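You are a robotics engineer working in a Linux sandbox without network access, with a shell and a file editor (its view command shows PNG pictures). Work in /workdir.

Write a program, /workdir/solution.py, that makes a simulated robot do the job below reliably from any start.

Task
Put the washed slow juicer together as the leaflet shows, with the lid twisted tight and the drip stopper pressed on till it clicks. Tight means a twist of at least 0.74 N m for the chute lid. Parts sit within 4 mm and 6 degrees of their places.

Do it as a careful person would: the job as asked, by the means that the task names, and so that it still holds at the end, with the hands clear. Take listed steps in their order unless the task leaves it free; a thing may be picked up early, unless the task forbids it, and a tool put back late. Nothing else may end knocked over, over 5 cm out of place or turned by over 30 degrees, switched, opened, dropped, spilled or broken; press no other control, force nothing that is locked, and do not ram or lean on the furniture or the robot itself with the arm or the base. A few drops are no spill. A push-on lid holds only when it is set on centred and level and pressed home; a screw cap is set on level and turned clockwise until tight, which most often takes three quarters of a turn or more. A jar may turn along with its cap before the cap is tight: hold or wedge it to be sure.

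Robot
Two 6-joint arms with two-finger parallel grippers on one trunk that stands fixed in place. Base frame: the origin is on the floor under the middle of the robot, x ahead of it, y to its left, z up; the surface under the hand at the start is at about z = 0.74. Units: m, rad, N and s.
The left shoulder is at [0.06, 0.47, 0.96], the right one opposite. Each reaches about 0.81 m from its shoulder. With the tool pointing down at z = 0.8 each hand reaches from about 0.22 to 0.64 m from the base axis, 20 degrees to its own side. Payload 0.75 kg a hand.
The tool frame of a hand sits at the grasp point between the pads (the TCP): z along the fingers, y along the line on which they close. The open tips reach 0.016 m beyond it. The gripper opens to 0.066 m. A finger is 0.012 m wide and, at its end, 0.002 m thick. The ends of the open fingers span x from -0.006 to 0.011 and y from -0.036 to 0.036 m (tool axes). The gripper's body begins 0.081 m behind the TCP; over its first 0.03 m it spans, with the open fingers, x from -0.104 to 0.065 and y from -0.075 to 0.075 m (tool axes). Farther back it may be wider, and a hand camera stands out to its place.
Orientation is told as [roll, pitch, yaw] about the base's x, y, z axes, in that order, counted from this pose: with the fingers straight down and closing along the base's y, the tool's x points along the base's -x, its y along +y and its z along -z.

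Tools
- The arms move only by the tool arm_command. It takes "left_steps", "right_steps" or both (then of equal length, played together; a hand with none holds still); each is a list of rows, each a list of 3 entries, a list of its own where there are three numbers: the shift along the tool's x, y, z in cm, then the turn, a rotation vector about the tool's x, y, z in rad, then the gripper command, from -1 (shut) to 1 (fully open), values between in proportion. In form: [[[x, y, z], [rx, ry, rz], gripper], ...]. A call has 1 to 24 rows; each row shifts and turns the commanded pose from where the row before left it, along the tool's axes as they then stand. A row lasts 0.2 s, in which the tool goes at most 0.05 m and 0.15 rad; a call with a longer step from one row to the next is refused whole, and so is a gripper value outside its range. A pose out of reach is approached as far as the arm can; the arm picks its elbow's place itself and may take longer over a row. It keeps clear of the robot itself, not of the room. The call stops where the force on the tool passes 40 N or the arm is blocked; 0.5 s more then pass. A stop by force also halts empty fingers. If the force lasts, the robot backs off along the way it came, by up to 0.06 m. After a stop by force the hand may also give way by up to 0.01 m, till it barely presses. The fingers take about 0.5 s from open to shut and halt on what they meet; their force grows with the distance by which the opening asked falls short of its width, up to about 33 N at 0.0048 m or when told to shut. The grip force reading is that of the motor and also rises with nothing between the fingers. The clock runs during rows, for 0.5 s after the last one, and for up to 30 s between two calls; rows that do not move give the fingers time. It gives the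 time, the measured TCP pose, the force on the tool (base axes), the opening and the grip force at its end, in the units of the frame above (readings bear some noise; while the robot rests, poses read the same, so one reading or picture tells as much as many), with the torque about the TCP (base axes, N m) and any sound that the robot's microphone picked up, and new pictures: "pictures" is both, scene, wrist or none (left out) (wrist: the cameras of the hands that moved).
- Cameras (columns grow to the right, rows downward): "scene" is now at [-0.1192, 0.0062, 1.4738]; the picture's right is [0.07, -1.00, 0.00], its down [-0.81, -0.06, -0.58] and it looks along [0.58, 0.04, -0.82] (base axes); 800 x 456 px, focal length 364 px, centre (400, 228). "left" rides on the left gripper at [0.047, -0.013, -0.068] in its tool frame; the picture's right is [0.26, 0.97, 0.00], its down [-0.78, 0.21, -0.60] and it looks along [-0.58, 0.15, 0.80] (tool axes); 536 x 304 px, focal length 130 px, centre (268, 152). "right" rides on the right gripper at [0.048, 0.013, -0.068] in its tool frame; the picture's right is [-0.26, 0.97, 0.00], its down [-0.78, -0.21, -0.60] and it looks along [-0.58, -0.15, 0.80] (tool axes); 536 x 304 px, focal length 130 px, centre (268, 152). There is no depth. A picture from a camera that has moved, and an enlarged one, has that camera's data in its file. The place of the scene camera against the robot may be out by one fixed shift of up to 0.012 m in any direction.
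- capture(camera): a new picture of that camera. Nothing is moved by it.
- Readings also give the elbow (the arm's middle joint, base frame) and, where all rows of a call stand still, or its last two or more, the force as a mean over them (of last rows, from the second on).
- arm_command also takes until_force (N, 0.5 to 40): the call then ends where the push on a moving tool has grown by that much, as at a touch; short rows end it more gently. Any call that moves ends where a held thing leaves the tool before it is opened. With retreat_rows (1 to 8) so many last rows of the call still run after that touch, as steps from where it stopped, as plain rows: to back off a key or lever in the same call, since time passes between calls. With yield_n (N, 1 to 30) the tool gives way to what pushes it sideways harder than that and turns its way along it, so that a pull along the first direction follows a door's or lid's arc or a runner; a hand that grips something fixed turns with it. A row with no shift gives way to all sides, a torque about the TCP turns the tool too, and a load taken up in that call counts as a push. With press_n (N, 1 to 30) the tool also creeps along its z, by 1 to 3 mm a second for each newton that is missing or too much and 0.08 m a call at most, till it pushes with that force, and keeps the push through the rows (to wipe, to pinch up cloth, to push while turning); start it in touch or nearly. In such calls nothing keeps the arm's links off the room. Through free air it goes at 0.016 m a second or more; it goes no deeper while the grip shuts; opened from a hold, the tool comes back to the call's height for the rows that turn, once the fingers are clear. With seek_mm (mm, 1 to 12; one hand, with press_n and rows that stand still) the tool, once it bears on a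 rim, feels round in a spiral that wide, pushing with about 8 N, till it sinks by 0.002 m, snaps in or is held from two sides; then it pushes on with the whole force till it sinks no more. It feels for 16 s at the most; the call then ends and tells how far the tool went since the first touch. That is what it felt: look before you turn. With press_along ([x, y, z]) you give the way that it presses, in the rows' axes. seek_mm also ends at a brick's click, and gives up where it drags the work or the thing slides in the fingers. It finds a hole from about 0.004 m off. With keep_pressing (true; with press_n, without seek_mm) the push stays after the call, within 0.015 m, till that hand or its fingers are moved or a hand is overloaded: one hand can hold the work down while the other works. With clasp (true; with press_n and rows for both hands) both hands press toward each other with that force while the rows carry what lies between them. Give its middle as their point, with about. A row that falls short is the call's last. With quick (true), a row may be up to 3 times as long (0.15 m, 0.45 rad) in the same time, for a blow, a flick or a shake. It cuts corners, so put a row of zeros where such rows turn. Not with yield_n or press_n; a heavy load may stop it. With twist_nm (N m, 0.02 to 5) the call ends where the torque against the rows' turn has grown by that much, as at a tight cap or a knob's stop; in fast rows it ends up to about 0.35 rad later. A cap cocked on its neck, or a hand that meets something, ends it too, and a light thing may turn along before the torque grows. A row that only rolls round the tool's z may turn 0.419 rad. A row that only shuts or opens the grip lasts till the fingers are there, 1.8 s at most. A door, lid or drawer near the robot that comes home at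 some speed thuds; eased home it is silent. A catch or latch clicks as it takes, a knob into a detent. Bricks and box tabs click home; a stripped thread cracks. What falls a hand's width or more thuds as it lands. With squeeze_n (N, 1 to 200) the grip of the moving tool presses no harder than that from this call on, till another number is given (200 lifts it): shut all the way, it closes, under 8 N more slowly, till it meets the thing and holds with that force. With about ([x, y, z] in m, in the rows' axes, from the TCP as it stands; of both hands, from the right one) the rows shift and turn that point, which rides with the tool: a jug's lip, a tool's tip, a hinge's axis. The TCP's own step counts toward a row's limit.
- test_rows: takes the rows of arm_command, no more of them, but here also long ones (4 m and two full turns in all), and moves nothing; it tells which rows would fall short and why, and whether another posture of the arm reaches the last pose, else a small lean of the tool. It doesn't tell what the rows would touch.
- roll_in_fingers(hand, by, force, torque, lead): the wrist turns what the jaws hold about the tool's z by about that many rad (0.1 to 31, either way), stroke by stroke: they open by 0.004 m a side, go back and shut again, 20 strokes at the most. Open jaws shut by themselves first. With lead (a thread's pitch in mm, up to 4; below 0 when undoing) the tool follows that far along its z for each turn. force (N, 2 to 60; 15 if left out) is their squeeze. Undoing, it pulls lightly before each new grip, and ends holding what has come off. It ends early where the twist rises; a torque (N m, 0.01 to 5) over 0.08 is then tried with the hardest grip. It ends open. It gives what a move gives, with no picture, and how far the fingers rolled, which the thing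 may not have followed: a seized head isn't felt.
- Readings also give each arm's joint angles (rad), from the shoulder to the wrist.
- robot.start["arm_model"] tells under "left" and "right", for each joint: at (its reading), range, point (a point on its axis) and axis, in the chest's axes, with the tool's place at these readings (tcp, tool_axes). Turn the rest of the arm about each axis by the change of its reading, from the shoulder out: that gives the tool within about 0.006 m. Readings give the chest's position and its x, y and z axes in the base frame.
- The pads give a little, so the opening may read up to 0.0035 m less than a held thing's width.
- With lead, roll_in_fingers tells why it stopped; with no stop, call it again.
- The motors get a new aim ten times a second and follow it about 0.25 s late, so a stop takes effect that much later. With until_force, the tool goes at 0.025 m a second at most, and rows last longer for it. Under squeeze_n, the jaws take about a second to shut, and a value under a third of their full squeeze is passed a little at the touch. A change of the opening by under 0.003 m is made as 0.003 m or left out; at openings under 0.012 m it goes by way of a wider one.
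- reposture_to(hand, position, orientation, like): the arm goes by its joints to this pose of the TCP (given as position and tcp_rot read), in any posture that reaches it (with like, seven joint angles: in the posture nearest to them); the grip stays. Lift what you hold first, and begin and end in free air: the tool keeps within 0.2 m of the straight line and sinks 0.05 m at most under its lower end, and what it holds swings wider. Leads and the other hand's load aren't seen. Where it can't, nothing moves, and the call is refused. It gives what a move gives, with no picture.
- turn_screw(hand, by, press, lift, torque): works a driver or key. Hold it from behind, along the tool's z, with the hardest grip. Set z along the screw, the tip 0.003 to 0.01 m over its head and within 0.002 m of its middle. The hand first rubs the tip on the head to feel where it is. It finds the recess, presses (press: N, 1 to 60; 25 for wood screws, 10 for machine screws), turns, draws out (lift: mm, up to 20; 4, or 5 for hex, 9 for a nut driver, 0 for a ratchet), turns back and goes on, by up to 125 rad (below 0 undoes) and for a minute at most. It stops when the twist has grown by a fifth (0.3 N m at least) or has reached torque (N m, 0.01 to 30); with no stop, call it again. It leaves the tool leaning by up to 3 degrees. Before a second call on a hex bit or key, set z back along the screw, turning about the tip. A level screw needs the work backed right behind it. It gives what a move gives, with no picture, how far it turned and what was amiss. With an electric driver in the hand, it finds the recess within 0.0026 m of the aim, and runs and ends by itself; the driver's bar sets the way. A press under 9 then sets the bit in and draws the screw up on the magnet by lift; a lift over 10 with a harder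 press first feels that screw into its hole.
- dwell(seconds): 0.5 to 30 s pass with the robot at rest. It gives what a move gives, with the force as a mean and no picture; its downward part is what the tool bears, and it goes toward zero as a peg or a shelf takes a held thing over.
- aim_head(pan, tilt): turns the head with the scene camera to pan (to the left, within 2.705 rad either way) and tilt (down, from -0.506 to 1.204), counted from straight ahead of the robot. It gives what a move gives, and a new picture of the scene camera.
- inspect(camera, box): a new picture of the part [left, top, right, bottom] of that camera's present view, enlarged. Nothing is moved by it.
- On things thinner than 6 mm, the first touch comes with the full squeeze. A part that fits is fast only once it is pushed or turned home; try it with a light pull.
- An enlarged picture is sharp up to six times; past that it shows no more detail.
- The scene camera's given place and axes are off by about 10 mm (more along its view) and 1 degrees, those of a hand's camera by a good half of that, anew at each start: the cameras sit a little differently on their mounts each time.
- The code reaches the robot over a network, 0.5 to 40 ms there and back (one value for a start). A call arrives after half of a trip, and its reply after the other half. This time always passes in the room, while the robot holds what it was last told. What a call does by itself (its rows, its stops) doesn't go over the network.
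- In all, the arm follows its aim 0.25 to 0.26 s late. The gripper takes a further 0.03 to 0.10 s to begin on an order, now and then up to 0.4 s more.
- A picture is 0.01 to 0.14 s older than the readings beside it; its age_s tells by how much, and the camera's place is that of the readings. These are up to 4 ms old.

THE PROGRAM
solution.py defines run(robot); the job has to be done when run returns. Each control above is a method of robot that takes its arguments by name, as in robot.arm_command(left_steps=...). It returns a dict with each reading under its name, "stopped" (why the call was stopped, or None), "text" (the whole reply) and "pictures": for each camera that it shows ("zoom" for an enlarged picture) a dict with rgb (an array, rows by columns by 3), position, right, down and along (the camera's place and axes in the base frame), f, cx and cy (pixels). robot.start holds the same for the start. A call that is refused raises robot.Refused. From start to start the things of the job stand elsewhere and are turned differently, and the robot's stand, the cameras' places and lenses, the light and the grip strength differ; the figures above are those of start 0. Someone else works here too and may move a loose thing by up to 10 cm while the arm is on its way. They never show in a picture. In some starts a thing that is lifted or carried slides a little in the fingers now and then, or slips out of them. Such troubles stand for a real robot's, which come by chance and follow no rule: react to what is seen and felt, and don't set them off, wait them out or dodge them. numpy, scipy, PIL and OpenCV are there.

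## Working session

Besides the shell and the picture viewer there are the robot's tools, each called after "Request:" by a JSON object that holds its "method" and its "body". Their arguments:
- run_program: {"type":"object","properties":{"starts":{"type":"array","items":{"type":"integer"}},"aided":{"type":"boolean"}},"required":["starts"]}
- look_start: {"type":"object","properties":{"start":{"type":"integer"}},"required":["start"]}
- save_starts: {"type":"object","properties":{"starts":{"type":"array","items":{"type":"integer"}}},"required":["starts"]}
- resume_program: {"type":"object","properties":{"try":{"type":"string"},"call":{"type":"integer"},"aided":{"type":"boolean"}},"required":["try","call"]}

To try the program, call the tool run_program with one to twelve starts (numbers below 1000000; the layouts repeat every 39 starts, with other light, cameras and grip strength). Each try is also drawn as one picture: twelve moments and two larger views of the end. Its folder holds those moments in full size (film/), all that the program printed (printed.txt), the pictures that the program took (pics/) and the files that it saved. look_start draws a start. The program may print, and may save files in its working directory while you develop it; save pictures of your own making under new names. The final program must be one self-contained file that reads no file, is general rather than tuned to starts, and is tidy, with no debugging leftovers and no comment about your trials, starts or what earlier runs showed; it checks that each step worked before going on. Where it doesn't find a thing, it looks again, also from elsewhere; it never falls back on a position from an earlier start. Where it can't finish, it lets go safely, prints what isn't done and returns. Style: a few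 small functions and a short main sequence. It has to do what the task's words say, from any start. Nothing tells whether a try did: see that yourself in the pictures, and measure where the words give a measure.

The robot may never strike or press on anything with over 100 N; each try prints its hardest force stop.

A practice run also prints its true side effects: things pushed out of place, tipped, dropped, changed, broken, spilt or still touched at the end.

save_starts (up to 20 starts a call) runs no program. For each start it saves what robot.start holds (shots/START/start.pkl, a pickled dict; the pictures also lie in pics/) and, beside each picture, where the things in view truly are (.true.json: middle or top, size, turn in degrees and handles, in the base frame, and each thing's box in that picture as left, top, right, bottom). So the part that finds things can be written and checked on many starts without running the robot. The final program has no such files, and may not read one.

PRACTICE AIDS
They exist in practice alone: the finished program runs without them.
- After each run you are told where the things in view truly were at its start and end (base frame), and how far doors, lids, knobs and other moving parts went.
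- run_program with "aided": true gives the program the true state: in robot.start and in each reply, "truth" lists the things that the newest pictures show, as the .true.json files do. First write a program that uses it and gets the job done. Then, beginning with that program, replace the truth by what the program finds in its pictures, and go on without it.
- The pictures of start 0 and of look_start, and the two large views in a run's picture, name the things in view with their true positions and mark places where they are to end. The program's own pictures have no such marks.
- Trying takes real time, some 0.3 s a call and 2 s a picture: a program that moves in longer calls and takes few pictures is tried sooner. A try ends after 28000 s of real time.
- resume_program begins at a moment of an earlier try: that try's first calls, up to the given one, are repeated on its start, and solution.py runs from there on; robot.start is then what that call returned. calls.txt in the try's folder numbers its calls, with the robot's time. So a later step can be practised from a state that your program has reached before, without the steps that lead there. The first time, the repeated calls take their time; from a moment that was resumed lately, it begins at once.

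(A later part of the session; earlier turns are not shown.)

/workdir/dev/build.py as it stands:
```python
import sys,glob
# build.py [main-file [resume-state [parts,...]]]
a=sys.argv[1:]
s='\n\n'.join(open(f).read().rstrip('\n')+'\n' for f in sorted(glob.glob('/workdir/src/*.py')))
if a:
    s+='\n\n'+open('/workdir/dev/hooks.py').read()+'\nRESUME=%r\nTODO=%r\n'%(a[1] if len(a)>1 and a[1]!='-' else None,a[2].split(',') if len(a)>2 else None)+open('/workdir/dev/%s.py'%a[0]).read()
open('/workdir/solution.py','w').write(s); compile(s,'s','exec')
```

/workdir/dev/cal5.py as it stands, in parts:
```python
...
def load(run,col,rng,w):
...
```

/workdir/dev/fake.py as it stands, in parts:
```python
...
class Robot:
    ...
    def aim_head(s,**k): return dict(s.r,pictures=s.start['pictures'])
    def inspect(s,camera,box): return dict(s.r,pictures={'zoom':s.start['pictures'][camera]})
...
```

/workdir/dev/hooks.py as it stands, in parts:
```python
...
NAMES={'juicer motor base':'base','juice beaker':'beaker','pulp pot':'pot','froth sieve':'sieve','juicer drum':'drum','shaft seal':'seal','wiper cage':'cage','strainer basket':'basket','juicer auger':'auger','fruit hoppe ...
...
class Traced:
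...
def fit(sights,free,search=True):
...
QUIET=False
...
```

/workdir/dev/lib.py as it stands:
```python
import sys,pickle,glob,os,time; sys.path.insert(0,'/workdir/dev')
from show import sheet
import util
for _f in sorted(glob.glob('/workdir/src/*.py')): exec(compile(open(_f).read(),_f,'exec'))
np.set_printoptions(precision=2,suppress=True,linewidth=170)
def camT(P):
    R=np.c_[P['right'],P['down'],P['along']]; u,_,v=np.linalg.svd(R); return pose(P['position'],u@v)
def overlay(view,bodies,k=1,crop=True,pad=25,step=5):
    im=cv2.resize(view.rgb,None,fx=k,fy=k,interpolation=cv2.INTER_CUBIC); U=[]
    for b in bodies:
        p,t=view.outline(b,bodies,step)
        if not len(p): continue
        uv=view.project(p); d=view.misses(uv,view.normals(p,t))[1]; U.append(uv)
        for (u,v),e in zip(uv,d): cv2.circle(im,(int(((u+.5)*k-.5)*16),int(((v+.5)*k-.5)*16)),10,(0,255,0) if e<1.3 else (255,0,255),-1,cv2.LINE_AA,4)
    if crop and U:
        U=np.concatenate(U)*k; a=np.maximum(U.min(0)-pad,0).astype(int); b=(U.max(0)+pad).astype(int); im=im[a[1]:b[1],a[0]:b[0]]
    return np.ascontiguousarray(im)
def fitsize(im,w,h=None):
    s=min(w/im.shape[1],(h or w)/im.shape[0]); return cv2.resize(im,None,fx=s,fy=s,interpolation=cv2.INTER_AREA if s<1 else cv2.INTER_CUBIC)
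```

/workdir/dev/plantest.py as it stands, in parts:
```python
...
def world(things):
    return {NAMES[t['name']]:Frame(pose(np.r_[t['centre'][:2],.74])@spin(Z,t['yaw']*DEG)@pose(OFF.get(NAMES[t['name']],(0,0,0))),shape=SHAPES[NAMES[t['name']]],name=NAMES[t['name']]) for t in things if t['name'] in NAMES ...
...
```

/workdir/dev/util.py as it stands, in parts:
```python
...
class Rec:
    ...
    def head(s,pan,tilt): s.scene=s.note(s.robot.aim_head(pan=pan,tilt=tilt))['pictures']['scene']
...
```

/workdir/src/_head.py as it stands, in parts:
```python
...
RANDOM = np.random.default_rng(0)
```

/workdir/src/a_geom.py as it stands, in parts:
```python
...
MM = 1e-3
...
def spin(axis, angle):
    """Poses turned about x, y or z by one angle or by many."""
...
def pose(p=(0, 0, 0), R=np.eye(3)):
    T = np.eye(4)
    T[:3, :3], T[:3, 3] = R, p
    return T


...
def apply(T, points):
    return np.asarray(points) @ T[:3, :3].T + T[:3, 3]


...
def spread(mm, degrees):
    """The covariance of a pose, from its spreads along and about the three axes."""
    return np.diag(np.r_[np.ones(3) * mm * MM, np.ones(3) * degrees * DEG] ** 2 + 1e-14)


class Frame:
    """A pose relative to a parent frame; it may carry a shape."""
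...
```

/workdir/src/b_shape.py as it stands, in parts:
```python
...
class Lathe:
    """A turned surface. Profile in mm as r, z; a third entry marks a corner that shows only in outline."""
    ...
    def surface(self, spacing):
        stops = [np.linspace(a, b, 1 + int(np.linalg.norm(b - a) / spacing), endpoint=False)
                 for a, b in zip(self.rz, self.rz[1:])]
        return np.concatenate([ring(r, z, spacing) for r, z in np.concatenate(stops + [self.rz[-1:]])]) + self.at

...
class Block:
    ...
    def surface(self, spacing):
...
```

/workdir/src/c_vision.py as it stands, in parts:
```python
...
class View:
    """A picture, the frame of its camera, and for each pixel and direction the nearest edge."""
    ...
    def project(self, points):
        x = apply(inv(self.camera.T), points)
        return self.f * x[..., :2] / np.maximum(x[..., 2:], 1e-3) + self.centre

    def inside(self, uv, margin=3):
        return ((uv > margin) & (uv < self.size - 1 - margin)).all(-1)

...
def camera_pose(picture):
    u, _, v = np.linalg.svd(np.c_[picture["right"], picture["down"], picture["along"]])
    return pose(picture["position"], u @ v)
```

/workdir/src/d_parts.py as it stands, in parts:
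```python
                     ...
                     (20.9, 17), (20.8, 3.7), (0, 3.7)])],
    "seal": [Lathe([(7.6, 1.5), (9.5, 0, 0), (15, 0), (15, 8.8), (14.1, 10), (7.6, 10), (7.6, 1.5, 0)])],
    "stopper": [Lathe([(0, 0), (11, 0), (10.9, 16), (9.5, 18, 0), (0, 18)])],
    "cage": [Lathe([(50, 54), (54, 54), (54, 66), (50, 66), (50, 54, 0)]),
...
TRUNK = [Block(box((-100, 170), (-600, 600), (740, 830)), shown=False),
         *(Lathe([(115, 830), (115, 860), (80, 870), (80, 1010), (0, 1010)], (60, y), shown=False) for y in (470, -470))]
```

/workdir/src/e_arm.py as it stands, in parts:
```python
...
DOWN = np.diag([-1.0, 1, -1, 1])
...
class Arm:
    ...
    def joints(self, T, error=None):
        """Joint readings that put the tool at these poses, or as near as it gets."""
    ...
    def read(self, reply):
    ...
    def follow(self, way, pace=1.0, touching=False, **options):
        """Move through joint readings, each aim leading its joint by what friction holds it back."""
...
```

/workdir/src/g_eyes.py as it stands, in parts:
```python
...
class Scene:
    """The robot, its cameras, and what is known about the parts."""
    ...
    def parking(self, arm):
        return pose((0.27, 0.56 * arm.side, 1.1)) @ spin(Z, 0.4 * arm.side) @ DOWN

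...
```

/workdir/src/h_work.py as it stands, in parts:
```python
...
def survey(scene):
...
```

View /workdir/start0/pics/000_scene.png

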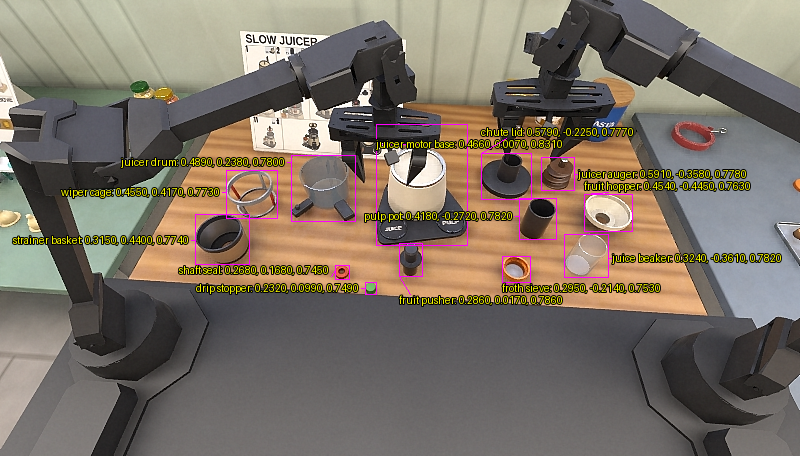

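```bash
cd /workdir && ls runs/009_start0 | head -30; ls runs/009_start0/pics | head -5; grep -h TROUBLE runs/00[79]*/log.txt; df -h /workdir | tail -1
python3 - <<'E'
import re
s=open('src/d_parts.py').read()
s=s.replace('''[Lathe([(7.6, 1.5), (9.5, 0, 0), (15, 0), (15, 8.8), (14.1, 10), (7.6, 10), (7.6, 1.5, 0)])]''','''[Lathe([(7.6, 0.2), (8.1, 0, 0), (15, 0), (15, 8.9, 0), (14, 10, 0), (7.6, 10), (7.6, 0.2, 0)])]''')
s=s.replace('''[Lathe([(0, 0), (11, 0), (10.9, 16), (9.5, 18, 0), (0, 18)])]''','''[Lathe([(0, 0), (11, 0), (10.85, 16.1, 0), (9.8, 17.7, 0), (9, 18, 0), (0, 18)])]''')
open('src/d_parts.py','w').write(s)
E
cat > dev/main_collect.py <<'E'
def run(robot):
    global TR,QUIET
    TR=robot=Traced(robot); QUIET=True; D={}
    def keep(k,P): D[k]=dict(P,rgb=cv2.imencode('.png',P['rgb'])[1])
    try:
        scene=Scene(robot)
        for arm in scene.arms: arm.follow([arm.joints(scene.parking(arm))])
        scene.lenses["scene"]=robot.aim_head(pan=0,tilt=0.9)["pictures"]["scene"]; keep('full',scene.lenses['scene'])
        scene.head.local=camera_pose(scene.lenses["scene"])
        for k,u in enumerate((0,400)): keep('half%d'%k,robot.inspect(camera='scene',box=[u,90,u+400,318])['pictures']['zoom'])
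        D['truth']=dict(TR.truth); D['things']=TR.last['truth']
        for arm in scene.arms:
            arm.follow([arm.joints(pose((0.36, 0.3 * arm.side, 1.0)) @ spin(Z, -0.5 * arm.side) @ spin(Y, -0.35) @ DOWN)])
            r=robot.capture(camera=arm.name); keep(arm.name,r['pictures'][arm.name])
            for t in r['truth']:
                if t['name'] in NAMES: D['truth'].setdefault(NAMES[t['name']],t)
    except Exception: print(traceback.format_exc()[-600:])
    pickle.dump(D,open('survey.pkl','wb'))
E
python3 dev/build.py main_collect
```

```text
calls.txt
film
film.png
fit019.jpg
fit021.jpg
fit024.jpg
fit026.jpg
fit030.jpg
fit036.jpg
fit039.jpg
fit043.jpg
fit047.jpg
fit060.jpg
fit065.jpg
fit068.jpg
fit074.jpg
fit077.jpg
fit079.jpg
fit082.jpg
fit085.jpg
fit088.jpg
fit092.jpg
fit099.jpg
fit104.jpg
fit108.jpg
fit114.jpg
fit118.jpg
fit120.jpg
fit126.jpg
fit131.jpg
000_left.json
000_left.png
000_right.json
000_right.png
000_scene.json
149 171s TROUBLE no grasp takes the drum to its place
120 160s TROUBLE the stopper is not seen in the fingers
107 139s TROUBLE the stopper is not seen in the fingers
77 104s TROUBLE the seal is not seen in the fingers
94 130s TROUBLE the stopper is not seen in the fingers
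78 96s TROUBLE the seal is not seen in the fingers
432 588s TROUBLE the right arm was stopped: stopped in row 15 (right hand): the held thing left the tool; the commanded pose is now the measured one
118 152s TROUBLE the stopper is not seen in the fingers
/dev/vda        252G  2.3G   79G   3% /
```

Request:
{"method": "run_program", "body": {"starts": [0,1,2,3,4,5,6,7,8,9], "aided": true}}

```text
start 0: the program ran to its end; ended at 13 s after 9 calls; force stops 0; side effects: none; picture: runs/016_start0/film.png
truly, at the start (base frame, m): juicer motor base middle [0.466, 0.007, 0.831], turned -78.0 degrees; juice beaker middle [0.324, -0.361, 0.782], turned -112.0 degrees; pulp pot middle [0.418, -0.272, 0.782], turned -81.0 degrees; froth sieve middle [0.295, -0.214, 0.753], turned 96.0 degrees; juicer drum middle [0.489, 0.238, 0.78], turned -90.0 degrees; shaft seal middle [0.268, 0.168, 0.745], turned -39.0 degrees; wiper cage middle [0.455, 0.417, 0.773], turned -9.0 degrees; strainer basket middle [0.315, 0.44, 0.774], turned -11.0 degrees; juicer auger middle [0.591, -0.358, 0.778], turned 65.0 degrees; fruit hopper middle [0.454, -0.445, 0.763], turned -109.0 degrees; fruit pusher middle [0.286, 0.017, 0.786], turned 72.0 degrees; drip stopper middle [0.232, 0.099, 0.749], turned -14.0 degrees; chute lid middle [0.579, -0.225, 0.777], turned -93.0 degrees
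truly, at the end (base frame, m): juicer motor base middle [0.466, 0.007, 0.831], turned -78.0 degrees; juice beaker middle [0.324, -0.361, 0.782], turned -112.0 degrees; pulp pot middle [0.418, -0.272, 0.782], turned -81.0 degrees; froth sieve middle [0.295, -0.214, 0.753], turned 96.0 degrees; juicer drum middle [0.489, 0.238, 0.78], turned -90.0 degrees; shaft seal middle [0.268, 0.168, 0.745], turned -39.0 degrees; wiper cage middle [0.455, 0.417, 0.773], turned -9.0 degrees; strainer basket middle [0.315, 0.44, 0.774], turned -11.0 degrees; juicer auger middle [0.591, -0.358, 0.778], turned 65.0 degrees; fruit hopper middle [0.454, -0.445, 0.763], turned -109.0 degrees; fruit pusher middle [0.286, 0.017, 0.786], turned 72.0 degrees; drip stopper middle [0.232, 0.099, 0.749], turned -14.0 degrees; chute lid middle [0.579, -0.225, 0.777], turned -93.0 degrees; leaflet middle [0.733, 0.27, 0.873], turned -92.0 degrees

start 1: the program ran to its end; ended at 13 s after 9 calls; force stops 0; side effects: none; picture: runs/016_start1/film.png
truly, at the start (base frame, m): juicer motor base middle [0.482, -0.029, 0.831], turned -91.0 degrees; juice beaker middle [0.273, -0.187, 0.782], turned -79.0 degrees; pulp pot middle [0.242, -0.422, 0.782], turned -19.0 degrees; froth sieve middle [0.38, -0.241, 0.753], turned -28.0 degrees; juicer drum middle [0.495, 0.232, 0.78], turned -87.0 degrees; shaft seal middle [0.292, 0.245, 0.745], turned -19.0 degrees; wiper cage middle [0.495, 0.437, 0.773], turned 143.0 degrees; strainer basket middle [0.312, 0.344, 0.774], turned 179.0 degrees; juicer auger middle [0.547, -0.489, 0.778], turned -145.0 degrees; fruit hopper middle [0.384, -0.526, 0.763], turned -167.0 degrees; fruit pusher middle [0.269, -0.339, 0.786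], turned 10.0 degrees; drip stopper middle [0.275, 0.143, 0.749], turned -127.0 degrees; chute lid middle [0.662, -0.238, 0.777], turned -78.0 degrees
truly, at the end (base frame, m): juicer motor base middle [0.482, -0.029, 0.831], turned -91.0 degrees; juice beaker middle [0.273, -0.187, 0.782], turned -79.0 degrees; pulp pot middle [0.242, -0.422, 0.782], turned -19.0 degrees; froth sieve middle [0.38, -0.241, 0.753], turned -28.0 degrees; juicer drum middle [0.495, 0.232, 0.78], turned -87.0 degrees; shaft seal middle [0.292, 0.245, 0.745], turned -19.0 degrees; wiper cage middle [0.495, 0.437, 0.773], turned 143.0 degrees; strainer basket middle [0.312, 0.344, 0.774], turned 179.0 degrees; juicer auger middle [0.547, -0.489, 0.778], turned -145.0 degrees; fruit hopper middle [0.384, -0.526, 0.763], turned -167.0 degrees; fruit pusher middle [0.269, -0.339, 0.786], turned 10.0 degrees; drip stopper middle [0.275, 0.143, 0.749], turned -127.0 degrees; chute lid middle [0.662, -0.238, 0.777], turned -78.0 degrees; leaflet middle [0.778, 0.234, 0.873], turned -88.0 degrees

start 2: the program ran to its end; ended at 13 s after 9 calls; force stops 0; side effects: none; picture: runs/016_start2/film.png
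truly, at the start (base frame, m): juicer motor base middle [0.47, 0.018, 0.831], turned -97.0 degrees; juice beaker middle [0.383, -0.162, 0.782], turned -110.0 degrees; pulp pot middle [0.388, -0.298, 0.782], turned -92.0 degrees; froth sieve middle [0.295, -0.279, 0.753], turned -80.0 degrees; juicer drum middle [0.598, 0.247, 0.78], turned -95.0 degrees; shaft seal middle [0.307, -0.067, 0.745], turned -125.0 degrees; wiper cage middle [0.517, 0.422, 0.773], turned 111.0 degrees; strainer basket middle [0.345, 0.397, 0.774], turned 112.0 degrees; juicer auger middle [0.663, -0.264, 0.778], turned -80.0 degrees; fruit hopper middle [0.521, -0.442, 0.763], turned 8.0 degrees; fruit pusher middle [0.282, -0.371, 0.786], turned 114.0 degrees; drip stopper middle [0.345, 0.172, 0.749], turned -106.0 degrees; chute lid middle [0.527, -0.237, 0.777], turned -92.0 degrees
truly, at the end (base frame, m): juicer motor base middle [0.47, 0.018, 0.831], turned -97.0 degrees; juice beaker middle [0.383, -0.162, 0.782], turned -110.0 degrees; pulp pot middle [0.388, -0.298, 0.782], turned -92.0 degrees; froth sieve middle [0.295, -0.279, 0.753], turned -80.0 degrees; juicer drum middle [0.598, 0.247, 0.78], turned -95.0 degrees; shaft seal middle [0.307, -0.067, 0.745], turned -125.0 degrees; wiper cage middle [0.517, 0.422, 0.773], turned 111.0 degrees; strainer basket middle [0.345, 0.397, 0.774], turned 112.0 degrees; juicer auger middle [0.663, -0.264, 0.778], turned -80.0 degrees; fruit hopper middle [0.521, -0.442, 0.763], turned 8.0 degrees; fruit pusher middle [0.282, -0.371, 0.786], turned 114.0 degrees; drip stopper middle [0.345, 0.172, 0.749], turned -106.0 degrees; chute lid middle [0.527, -0.237, 0.777], turned -92.0 degrees

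start 3: the program ran to its end; ended at 14 s after 9 calls; force stops 0; side effects: none; picture: runs/016_start3/film.png
truly, at the start (base frame, m): juicer motor base middle [0.467, 0.038, 0.831], turned -94.0 degrees; juice beaker middle [0.657, -0.285, 0.782], turned -21.0 degrees; pulp pot middle [0.358, -0.167, 0.782], turned 154.0 degrees; froth sieve middle [0.269, -0.011, 0.753], turned 176.0 degrees; juicer drum middle [0.457, 0.302, 0.78], turned -88.0 degrees; shaft seal middle [0.293, 0.335, 0.745], turned 17.0 degrees; wiper cage middle [0.454, 0.467, 0.773], turned -78.0 degrees; strainer basket middle [0.281, 0.492, 0.774], turned 142.0 degrees; juicer auger middle [0.495, -0.305, 0.778], turned -90.0 degrees; fruit hopper middle [0.377, -0.332, 0.763], turned 17.0 degrees; fruit pusher middle [0.246, -0.325, 0.786], turned -42.0 degrees; drip stopper middle [0.226, 0.318, 0.749], turned -163.0 degrees; chute lid middle [0.49, -0.16, 0.777], turned -90.0 degrees
truly, at the end (base frame, m): juicer motor base middle [0.467, 0.038, 0.831], turned -94.0 degrees; juice beaker middle [0.657, -0.285, 0.782], turned -21.0 degrees; pulp pot middle [0.358, -0.167, 0.782], turned 154.0 degrees; froth sieve middle [0.269, -0.011, 0.753], turned 176.0 degrees; juicer drum middle [0.457, 0.302, 0.78], turned -88.0 degrees; shaft seal middle [0.293, 0.335, 0.745], turned 17.0 degrees; wiper cage middle [0.454, 0.467, 0.773], turned -78.0 degrees; strainer basket middle [0.281, 0.492, 0.774], turned 142.0 degrees; juicer auger middle [0.495, -0.305, 0.778], turned -90.0 degrees; fruit hopper middle [0.377, -0.332, 0.763], turned 17.0 degrees; fruit pusher middle [0.246, -0.325, 0.786], turned -42.0 degrees; drip stopper middle [0.226, 0.318, 0.749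], turned -163.0 degrees; chute lid middle [0.49, -0.16, 0.777], turned -90.0 degrees; leaflet middle [0.737, 0.347, 0.873], turned -86.0 degrees

start 4: the program ran to its end; ended at 12 s after 9 calls; force stops 0; side effects: none; picture: runs/016_start4/film.png
truly, at the start (base frame, m): juicer motor base middle [0.554, 0.061, 0.831], turned -88.0 degrees; juice beaker middle [0.429, -0.133, 0.782], turned -97.0 degrees; pulp pot middle [0.346, -0.368, 0.782], turned 139.0 degrees; froth sieve middle [0.378, 0.156, 0.753], turned 85.0 degrees; juicer drum middle [0.616, 0.315, 0.78], turned -88.0 degrees; shaft seal middle [0.375, 0.235, 0.745], turned 119.0 degrees; wiper cage middle [0.55, 0.51, 0.773], turned -87.0 degrees; strainer basket middle [0.393, 0.343, 0.774], turned 80.0 degrees; juicer auger middle [0.736, -0.261, 0.778], turned -142.0 degrees; fruit hopper middle [0.522, -0.357, 0.763], turned -68.0 degrees; fruit pusher middle [0.409, -0.219, 0.786], turned -36.0 degrees; drip stopper middle [0.419, 0.439, 0.749], turned -126.0 degrees; chute lid middle [0.582, -0.161, 0.777], turned -98.0 degrees
truly, at the end (base frame, m): juicer motor base middle [0.554, 0.061, 0.831], turned -88.0 degrees; juice beaker middle [0.429, -0.133, 0.782], turned -97.0 degrees; pulp pot middle [0.346, -0.368, 0.782], turned 139.0 degrees; froth sieve middle [0.378, 0.156, 0.753], turned 85.0 degrees; juicer drum middle [0.616, 0.315, 0.78], turned -88.0 degrees; shaft seal middle [0.375, 0.235, 0.745], turned 119.0 degrees; wiper cage middle [0.55, 0.51, 0.773], turned -87.0 degrees; strainer basket middle [0.393, 0.343, 0.774], turned 80.0 degrees; juicer auger middle [0.736, -0.261, 0.778], turned -142.0 degrees; fruit hopper middle [0.522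, -0.357, 0.763], turned -68.0 degrees; fruit pusher middle [0.409, -0.219, 0.786], turned -36.0 degrees; drip stopper middle [0.419, 0.439, 0.749], turned -126.0 degrees; chute lid middle [0.582, -0.161, 0.777], turned -98.0 degrees

start 5: the program ran to its end; ended at 13 s after 9 calls; force stops 0; side effects: none; picture: runs/016_start5/film.png
truly, at the start (base frame, m): juicer motor base middle [0.421, 0.039, 0.831], turned -89.0 degrees; juice beaker middle [0.246, -0.193, 0.782], turned 105.0 degrees; pulp pot middle [0.482, -0.256, 0.782], turned -161.0 degrees; froth sieve middle [0.237, 0.066, 0.753], turned -119.0 degrees; juicer drum middle [0.477, 0.287, 0.78], turned -74.0 degrees; shaft seal middle [0.256, 0.439, 0.745], turned -101.0 degrees; wiper cage middle [0.55, 0.527, 0.773], turned 73.0 degrees; strainer basket middle [0.314, 0.564, 0.774], turned -51.0 degrees; juicer auger middle [0.502, -0.367, 0.778], turned 90.0 degrees; fruit hopper middle [0.299, -0.425, 0.763], turned 127.0 degrees; fruit pusher middle [0.253, -0.289, 0.786], turned 77.0 degrees; drip stopper middle [0.32, 0.301, 0.749], turned -127.0 degrees; chute lid middle [0.635, -0.082, 0.777], turned 31.0 degrees
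truly, at the end (base frame, m): juicer motor base middle [0.421, 0.039, 0.831], turned -89.0 degrees; juice beaker middle [0.246, -0.193, 0.782], turned 105.0 degrees; pulp pot middle [0.482, -0.256, 0.782], turned -161.0 degrees; froth sieve middle [0.237, 0.066, 0.753], turned -119.0 degrees; juicer drum middle [0.477, 0.287, 0.78], turned -74.0 degrees; shaft seal middle [0.256, 0.439, 0.745], turned -101.0 degrees; wiper cage middle [0.55, 0.527, 0.773], turned 73.0 degrees; strainer basket middle [0.314, 0.564, 0.774], turned -51.0 degrees; juicer auger middle [0.502, -0.367, 0.778], turned 90.0 degrees; fruit hopper middle [0.299, -0.425, 0.763], turned 127.0 degrees; fruit pusher middle [0.253, -0.289, 0.786], turned 77.0 degrees; drip stopper middle [0.32, 0.301, 0.749], turned -127.0 degrees; chute lid middle [0.635, -0.082, 0.777], turned 31.0 degrees; leaflet middle [0.749, 0.384, 0.873], turned -87.0 degrees

start 6: the program ran to its end; ended at 13 s after 9 calls; force stops 0; side effects: none; picture: runs/016_start6/film.png
truly, at the start (base frame, m): juicer motor base middle [0.493, -0.04, 0.831], turned -90.0 degrees; juice beaker middle [0.301, -0.123, 0.782], turned -64.0 degrees; pulp pot middle [0.557, -0.406, 0.782], turned -178.0 degrees; froth sieve middle [0.278, -0.256, 0.753], turned -156.0 degrees; juicer drum middle [0.483, 0.169, 0.78], turned -92.0 degrees; shaft seal middle [0.317, 0.15, 0.745], turned -6.0 degrees; wiper cage middle [0.495, 0.414, 0.773], turned -1.0 degrees; strainer basket middle [0.267, 0.322, 0.774], turned -172.0 degrees; juicer auger middle [0.528, -0.502, 0.778], turned 100.0 degrees; fruit hopper middle [0.293, -0.434, 0.763], turned -87.0 degrees; fruit pusher middle [0.375, -0.303, 0.786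], turned -16.0 degrees; drip stopper middle [0.263, 0.134, 0.749], turned -25.0 degrees; chute lid middle [0.511, -0.25, 0.777], turned -92.0 degrees
truly, at the end (base frame, m): juicer motor base middle [0.493, -0.04, 0.831], turned -90.0 degrees; juice beaker middle [0.301, -0.123, 0.782], turned -64.0 degrees; pulp pot middle [0.557, -0.406, 0.782], turned -178.0 degrees; froth sieve middle [0.278, -0.256, 0.753], turned -156.0 degrees; juicer drum middle [0.483, 0.169, 0.78], turned -92.0 degrees; shaft seal middle [0.317, 0.15, 0.745], turned -6.0 degrees; wiper cage middle [0.495, 0.414, 0.773], turned -1.0 degrees; strainer basket middle [0.267, 0.322, 0.774], turned -172.0 degrees; juicer auger middle [0.528, -0.502, 0.778], turned 100.0 degrees; fruit hopper middle [0.293, -0.434, 0.763], turned -87.0 degrees; fruit pusher middle [0.375, -0.303, 0.786], turned -16.0 degrees; drip stopper middle [0.263, 0.134, 0.749], turned -25.0 degrees; chute lid middle [0.511, -0.25, 0.777], turned -92.0 degrees; leaflet middle [0.715, 0.338, 0.873], turned -93.0 degrees

start 7: the program ran to its end; ended at 13 s after 9 calls; force stops 0; side effects: none; picture: runs/016_start7/film.png
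truly, at the start (base frame, m): juicer motor base middle [0.459, 0.018, 0.831], turned -105.0 degrees; juice beaker middle [0.533, -0.2, 0.782], turned -75.0 degrees; pulp pot middle [0.234, -0.345, 0.782], turned -59.0 degrees; froth sieve middle [0.27, 0.047, 0.753], turned 37.0 degrees; juicer drum middle [0.49, 0.269, 0.78], turned -95.0 degrees; shaft seal middle [0.333, 0.215, 0.745], turned 74.0 degrees; wiper cage middle [0.482, 0.465, 0.773], turned 86.0 degrees; strainer basket middle [0.32, 0.397, 0.774], turned -89.0 degrees; juicer auger middle [0.618, -0.349, 0.778], turned 128.0 degrees; fruit hopper middle [0.357, -0.477, 0.763], turned -172.0 degrees; fruit pusher middle [0.254, -0.22, 0.786], turned -82.0 degrees; drip stopper middle [0.384, 0.518, 0.749], turned 28.0 degrees; chute lid middle [0.373, -0.305, 0.777], turned -87.0 degrees; leaflet middle [0.722, 0.286, 0.873], turned -95.0 degrees
truly, at the end (base frame, m): juicer motor base middle [0.459, 0.018, 0.831], turned -105.0 degrees; juice beaker middle [0.533, -0.2, 0.782], turned -75.0 degrees; pulp pot middle [0.234, -0.345, 0.782], turned -59.0 degrees; froth sieve middle [0.27, 0.047, 0.753], turned 37.0 degrees; juicer drum middle [0.49, 0.269, 0.78], turned -95.0 degrees; shaft seal middle [0.333, 0.215, 0.745], turned 74.0 degrees; wiper cage middle [0.482, 0.465, 0.773], turned 86.0 degrees; strainer basket middle [0.32, 0.397, 0.774], turned -89.0 degrees; juicer auger middle [0.618, -0.349, 0.778], turned 128.0 degrees; fruit hopper middle [0.357, -0.477, 0.763], turned -172.0 degrees; fruit pusher middle [0.254, -0.22, 0.786], turned -82.0 degrees; drip stopper middle [0.384, 0.518, 0.749], turned 28.0 degrees; chute lid middle [0.373, -0.305, 0.777], turned -87.0 degrees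; leaflet middle [0.722, 0.286, 0.873], turned -95.0 degrees

start 8: the program ran to its end; ended at 13 s after 9 calls; force stops 0; side effects: none; picture: runs/016_start8/film.png
truly, at the start (base frame, m): juicer motor base middle [0.494, 0.023, 0.831], turned -90.0 degrees; juice beaker middle [0.49, -0.186, 0.782], turned -123.0 degrees; pulp pot middle [0.402, -0.146, 0.782], turned 176.0 degrees; froth sieve middle [0.299, -0.047, 0.753], turned -86.0 degrees; juicer drum middle [0.429, 0.285, 0.78], turned -92.0 degrees; shaft seal middle [0.296, 0.297, 0.745], turned -135.0 degrees; wiper cage middle [0.512, 0.501, 0.773], turned -89.0 degrees; strainer basket middle [0.365, 0.459, 0.774], turned 131.0 degrees; juicer auger middle [0.236, -0.32, 0.778], turned -23.0 degrees; fruit hopper middle [0.396, -0.321, 0.763], turned -85.0 degrees; fruit pusher middle [0.216, -0.222, 0.786], turned 104.0 degrees; drip stopper middle [0.259, 0.121, 0.749], turned -50.0 degrees; chute lid middle [0.653, -0.201, 0.777], turned 151.0 degrees
truly, at the end (base frame, m): juicer motor base middle [0.494, 0.023, 0.831], turned -90.0 degrees; juice beaker middle [0.49, -0.186, 0.782], turned -123.0 degrees; pulp pot middle [0.402, -0.146, 0.782], turned 176.0 degrees; froth sieve middle [0.299, -0.047, 0.753], turned -86.0 degrees; juicer drum middle [0.429, 0.285, 0.78], turned -92.0 degrees; shaft seal middle [0.296, 0.297, 0.745], turned -135.0 degrees; wiper cage middle [0.512, 0.501, 0.773], turned -89.0 degrees; strainer basket middle [0.365, 0.459, 0.774], turned 131.0 degrees; juicer auger middle [0.236, -0.32, 0.778], turned -23.0 degrees; fruit hopper middle [0.396, -0.321, 0.763], turned -85.0 degrees; fruit pusher middle [0.216, -0.222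, 0.786], turned 104.0 degrees; drip stopper middle [0.259, 0.121, 0.749], turned -50.0 degrees; chute lid middle [0.653, -0.201, 0.777], turned 151.0 degrees; leaflet middle [0.728, 0.404, 0.873], turned -76.0 degrees

start 9: the program ran to its end; ended at 13 s after 9 calls; force stops 0; side effects: none; picture: runs/016_start9/film.png
truly, at the start (base frame, m): juicer motor base middle [0.507, 0.006, 0.831], turned -95.0 degrees; juice beaker middle [0.411, -0.159, 0.782], turned -92.0 degrees; pulp pot middle [0.353, -0.33, 0.782], turned -73.0 degrees; froth sieve middle [0.309, -0.132, 0.753], turned -130.0 degrees; juicer drum middle [0.455, 0.236, 0.78], turned -82.0 degrees; shaft seal middle [0.308, 0.125, 0.745], turned -105.0 degrees; wiper cage middle [0.578, 0.507, 0.773], turned 56.0 degrees; strainer basket middle [0.378, 0.483, 0.774], turned -7.0 degrees; juicer auger middle [0.635, -0.416, 0.778], turned -80.0 degrees; fruit hopper middle [0.503, -0.504, 0.763], turned -51.0 degrees; fruit pusher middle [0.376, -0.232, 0.786], turned -1.0 degrees; drip stopper middle [0.275, 0.323, 0.749], turned 0.0 degrees; chute lid middle [0.576, -0.252, 0.777], turned 157.0 degrees
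truly, at the end (base frame, m): juicer motor base middle [0.507, 0.006, 0.831], turned -95.0 degrees; juice beaker middle [0.411, -0.159, 0.782], turned -92.0 degrees; pulp pot middle [0.353, -0.33, 0.782], turned -73.0 degrees; froth sieve middle [0.309, -0.132, 0.753], turned -130.0 degrees; juicer drum middle [0.455, 0.236, 0.78], turned -82.0 degrees; shaft seal middle [0.308, 0.125, 0.745], turned -105.0 degrees; wiper cage middle [0.578, 0.507, 0.773], turned 56.0 degrees; strainer basket middle [0.378, 0.483, 0.774], turned -7.0 degrees; juicer auger middle [0.635, -0.416, 0.778], turned -80.0 degrees; fruit hopper middle [0.503, -0.504, 0.763], turned -51.0 degrees; fruit pusher middle [0.376, -0.232, 0.786], turned -1.0 degrees; drip stopper middle [0.275, 0.323, 0.749], turned 0.0 degrees; chute lid middle [0.576, -0.252, 0.777], turned 157.0 degrees
```

```bash
cd /workdir && python3 - <<'E'
import pickle,cv2,numpy as np
ims=[]
for s in (1,5,8):
    D=pickle.load(open(f'runs/016_start{s}/survey.pkl','rb'))
    ims.append(np.hstack([cv2.imdecode(D[k]['rgb'],1) for k in('half0','half1')]))
    print({k:v for k,v in D['half1'].items() if k!='rgb'})
cv2.imwrite('/tmp/a.png',np.vstack(ims)[...,::-1])
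D=pickle.load(open(f'runs/016_start8/survey.pkl','rb'))
cv2.imwrite('/tmp/b.png',np.hstack([cv2.imdecode(D[k]['rgb'],1) for k in('left','right')])[...,::-1])
E
```

```text
{'position': array([-1.1460e-01,  1.0000e-04,  1.4789e+00]), 'right': array([ 2.e-04, -1.e+00,  0.e+00]), 'down': array([-7.828e-01, -1.000e-04, -6.223e-01]), 'along': array([ 6.223e-01,  1.000e-04, -7.828e-01]), 'f': 652.6, 'cx': 0.0, 'cy': 276.0, 'age_s': 0.034}
{'position': array([-1.1470e-01,  1.0000e-04,  1.4788e+00]), 'right': array([ 9.e-04, -1.e+00,  0.e+00]), 'down': array([-7.836e-01, -7.000e-04, -6.213e-01]), 'along': array([ 6.213e-01,  6.000e-04, -7.836e-01]), 'f': 704.5, 'cx': 0.0, 'cy': 276.0, 'age_s': 0.036}
{'position': array([-1.1470e-01,  1.0000e-04,  1.4786e+00]), 'right': array([ 7.e-04, -1.e+00,  0.e+00]), 'down': array([-7.845e-01, -6.000e-04, -6.202e-01]), 'along': array([ 6.202e-01,  4.000e-04, -7.845e-01]), 'f': 643.8, 'cx': 0.0, 'cy': 276.0, 'age_s': 0.119}
```

View /tmp/a.png

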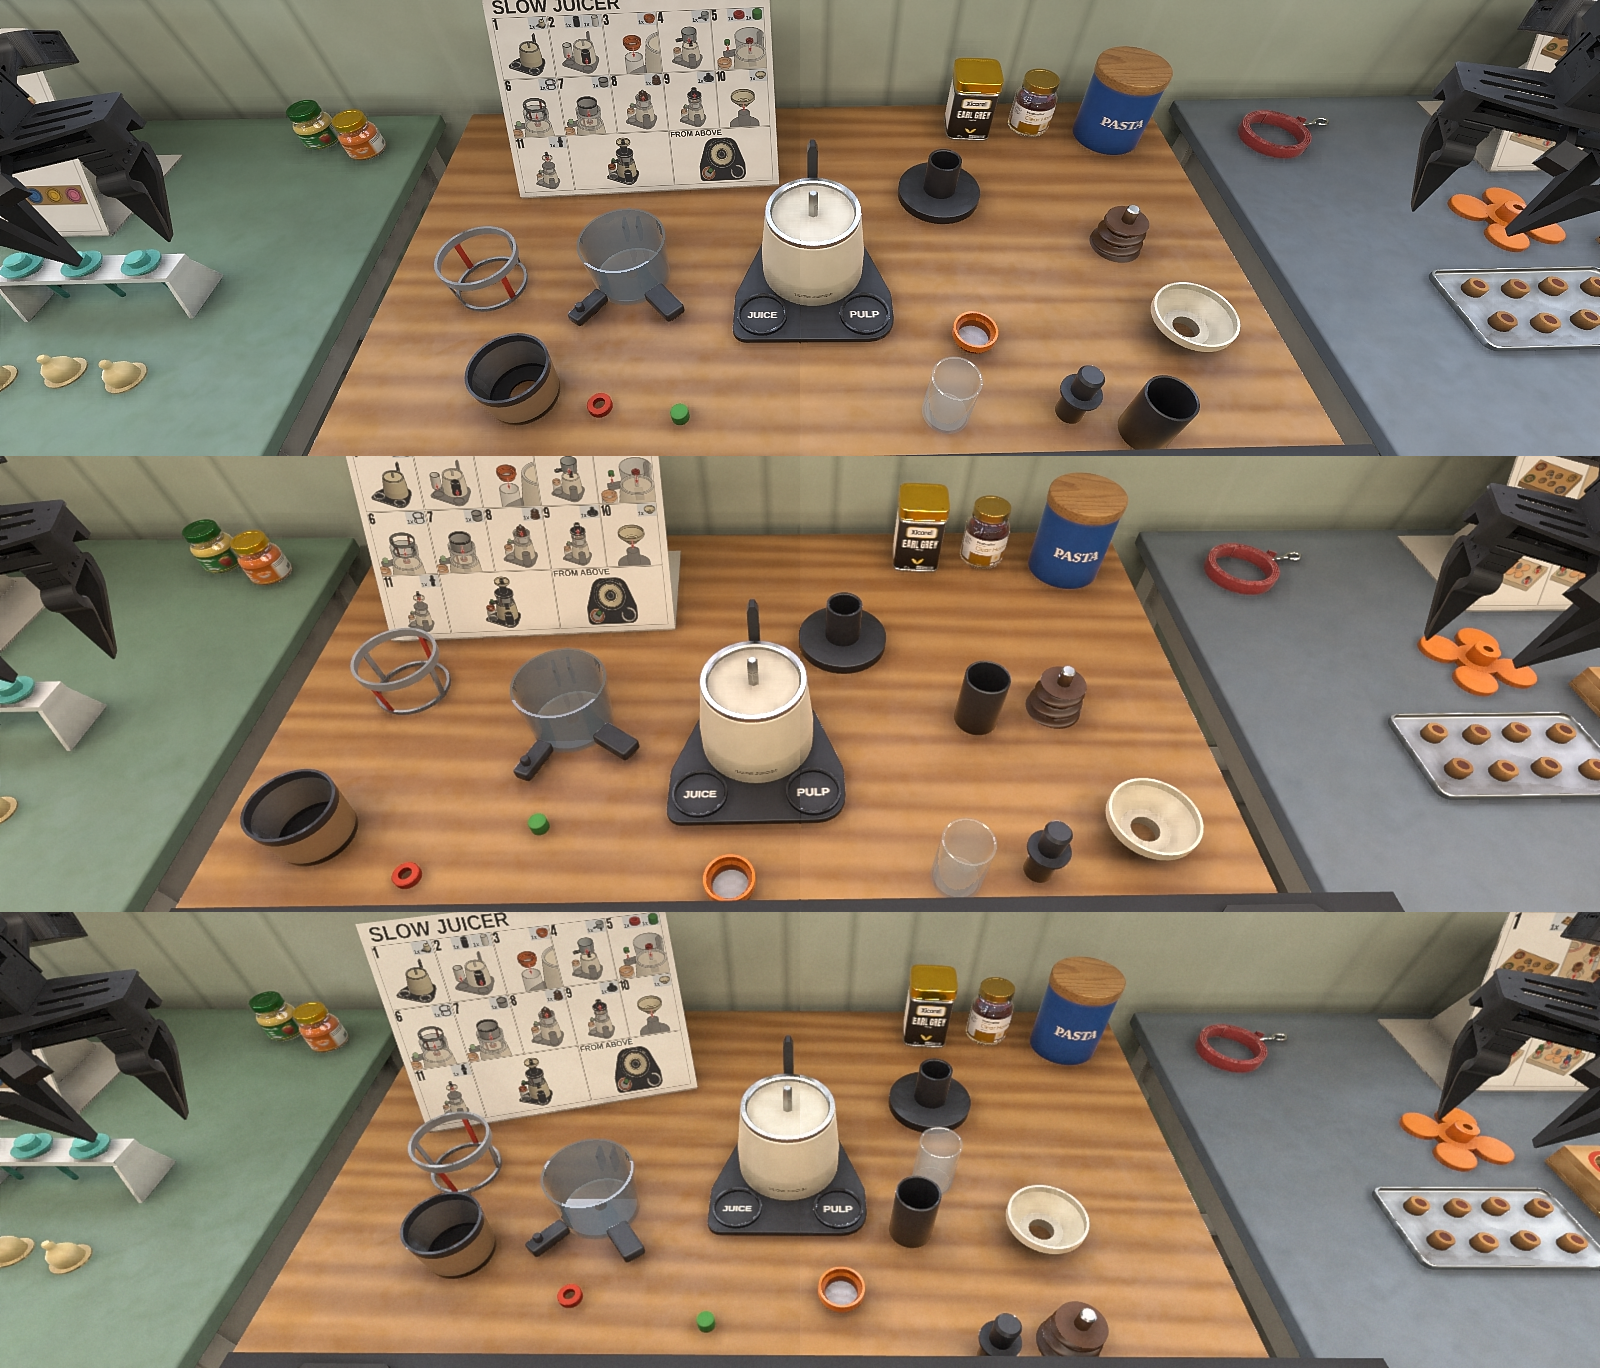

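View /tmp/b.png

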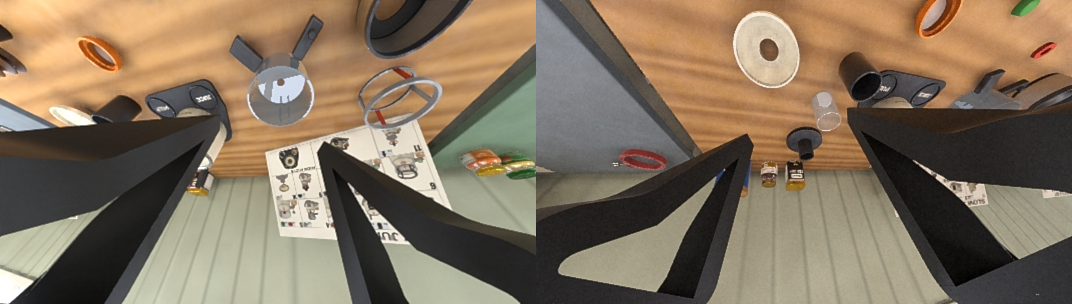

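```bash
cd /workdir && export OMP_NUM_THREADS=1 OPENBLAS_NUM_THREADS=1 && cat > dev/surv.py <<'E'
from plantest import *
def load(s):
    f=sorted(glob.glob(f'/workdir/runs/*_start{s}/survey.pkl'))[-1]; D=pickle.load(open(f,'rb'))
    P=dict(D['half0'],rgb=np.hstack([cv2.imdecode(D[k]['rgb'],1) for k in('half0','half1')]))
    return P,world(D['truth'].values())
if __name__=='__main__':
  R=collections.defaultdict(list)
  for s in range(10):
    P,W=load(s); head=Frame(camT(P)); v=View(P,head,[Frame(shape=TRUNK)]+list(W.values()))
    fit([(v,list(W.values()))],{head:spread(8,.7)}); sh=fit([(v,list(W.values()))],{head:spread(2,.2)})[0]
    tab=v.project(np.c_[RANDOM.uniform(.25,.65,500),RANDOM.uniform(-.5,.5,500),np.full(500,.74)]).astype(int).clip(0,v.size-1); R['table'].append([*np.median(v.rgb[tab[:,1],tab[:,0]],0),0])
    for n,p in W.items():
        uv=v.project(apply(p.T,p.shape[0].surface(4*MM))); uv=uv[v.inside(uv)].astype(int); R[n].append([*np.median(v.rgb[uv[:,1],uv[:,0]],0),100*sh[p]])
  for n,r in R.items(): print('%-8s'%n,' '.join('%d,%d,%d:%d'%tuple(c) for c in r))
E
python3 dev/surv.py
```

```text
table    174,126,88:0 166,125,89:0 148,104,62:0 153,109,71:0 178,129,83:0 180,128,85:0 170,123,82:0 187,136,99:0 177,131,89:0 156,114,76:0
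base     214,193,167:88 193,177,156:87 176,156,127:85 179,159,131:86 210,187,154:82 208,181,150:85 204,184,158:84 225,197,169:83 209,185,155:83 184,167,140:88
beaker   179,154,132:88 161,143,128:71 138,114,89:85 135,114,94:64 172,145,118:77 172,142,118:70 166,141,118:80 175,150,132:64 164,141,121:59 153,133,109:85
pot      61,47,39:90 49,39,32:87 50,35,25:86 54,38,26:77 58,45,36:88 57,43,33:80 52,41,33:83 63,47,37:84 60,45,34:88 51,39,30:88
sieve    184,110,62:95 163,97,54:82 144,86,37:88 163,104,61:79 174,120,75:86 183,118,70:86 173,104,53:86 197,128,82:82 190,128,81:86 159,106,61:89
drum     105,97,94:76 97,94,92:72 82,75,65:69 91,81,71:71 100,93,85:66 106,95,88:71 100,93,86:76 114,103,98:77 115,111,102:72 94,90,83:77
seal     197,83,64:93 181,72,56:100 177,74,50:89 177,69,46:96 198,82,59:85 190,82,58:96 188,81,59:90 217,87,66:100 198,82,60:93 175,76,54:96
cage     131,116,110:92 113,102,97:93 117,98,84:82 111,96,83:90 139,120,107:82 124,108,98:88 130,113,104:88 135,113,104:90 128,112,103:84 110,99,90:91
basket   86,75,60:91 75,65,53:86 70,60,45:80 76,63,43:88 86,74,55:83 90,77,53:84 77,66,56:83 90,77,58:87 91,75,53:83 73,66,47:90
auger    105,73,53:94 99,75,62:82 82,53,30:73 102,76,62:86 97,62,36:74 115,84,70:85 103,74,56:87 107,73,52:86 123,91,77:80 91,63,42:75
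hopper   218,199,178:96 194,181,156:95 178,159,128:90 194,174,143:94 221,201,169:90 228,204,171:96 224,206,178:96 228,201,169:93 223,205,176:95 183,169,143:95
pusher   66,60,60:85 65,59,60:88 52,45,40:90 61,54,51:85 64,57,54:91 70,62,60:83 61,54,53:90 73,64,62:91 74,70,70:68 54,49,45:92
stopper  108,172,95:45 93,155,86:80 95,129,68:80 90,138,71:55 99,140,78:60 102,152,82:80 101,151,84:80 104,144,87:80 101,160,84:80 95,151,80:80
lid      57,53,52:93 49,45,44:90 47,42,37:85 52,47,45:94 62,58,56:88 55,50,45:89 56,52,51:93 73,67,67:95 56,51,46:92 50,47,44:89
```

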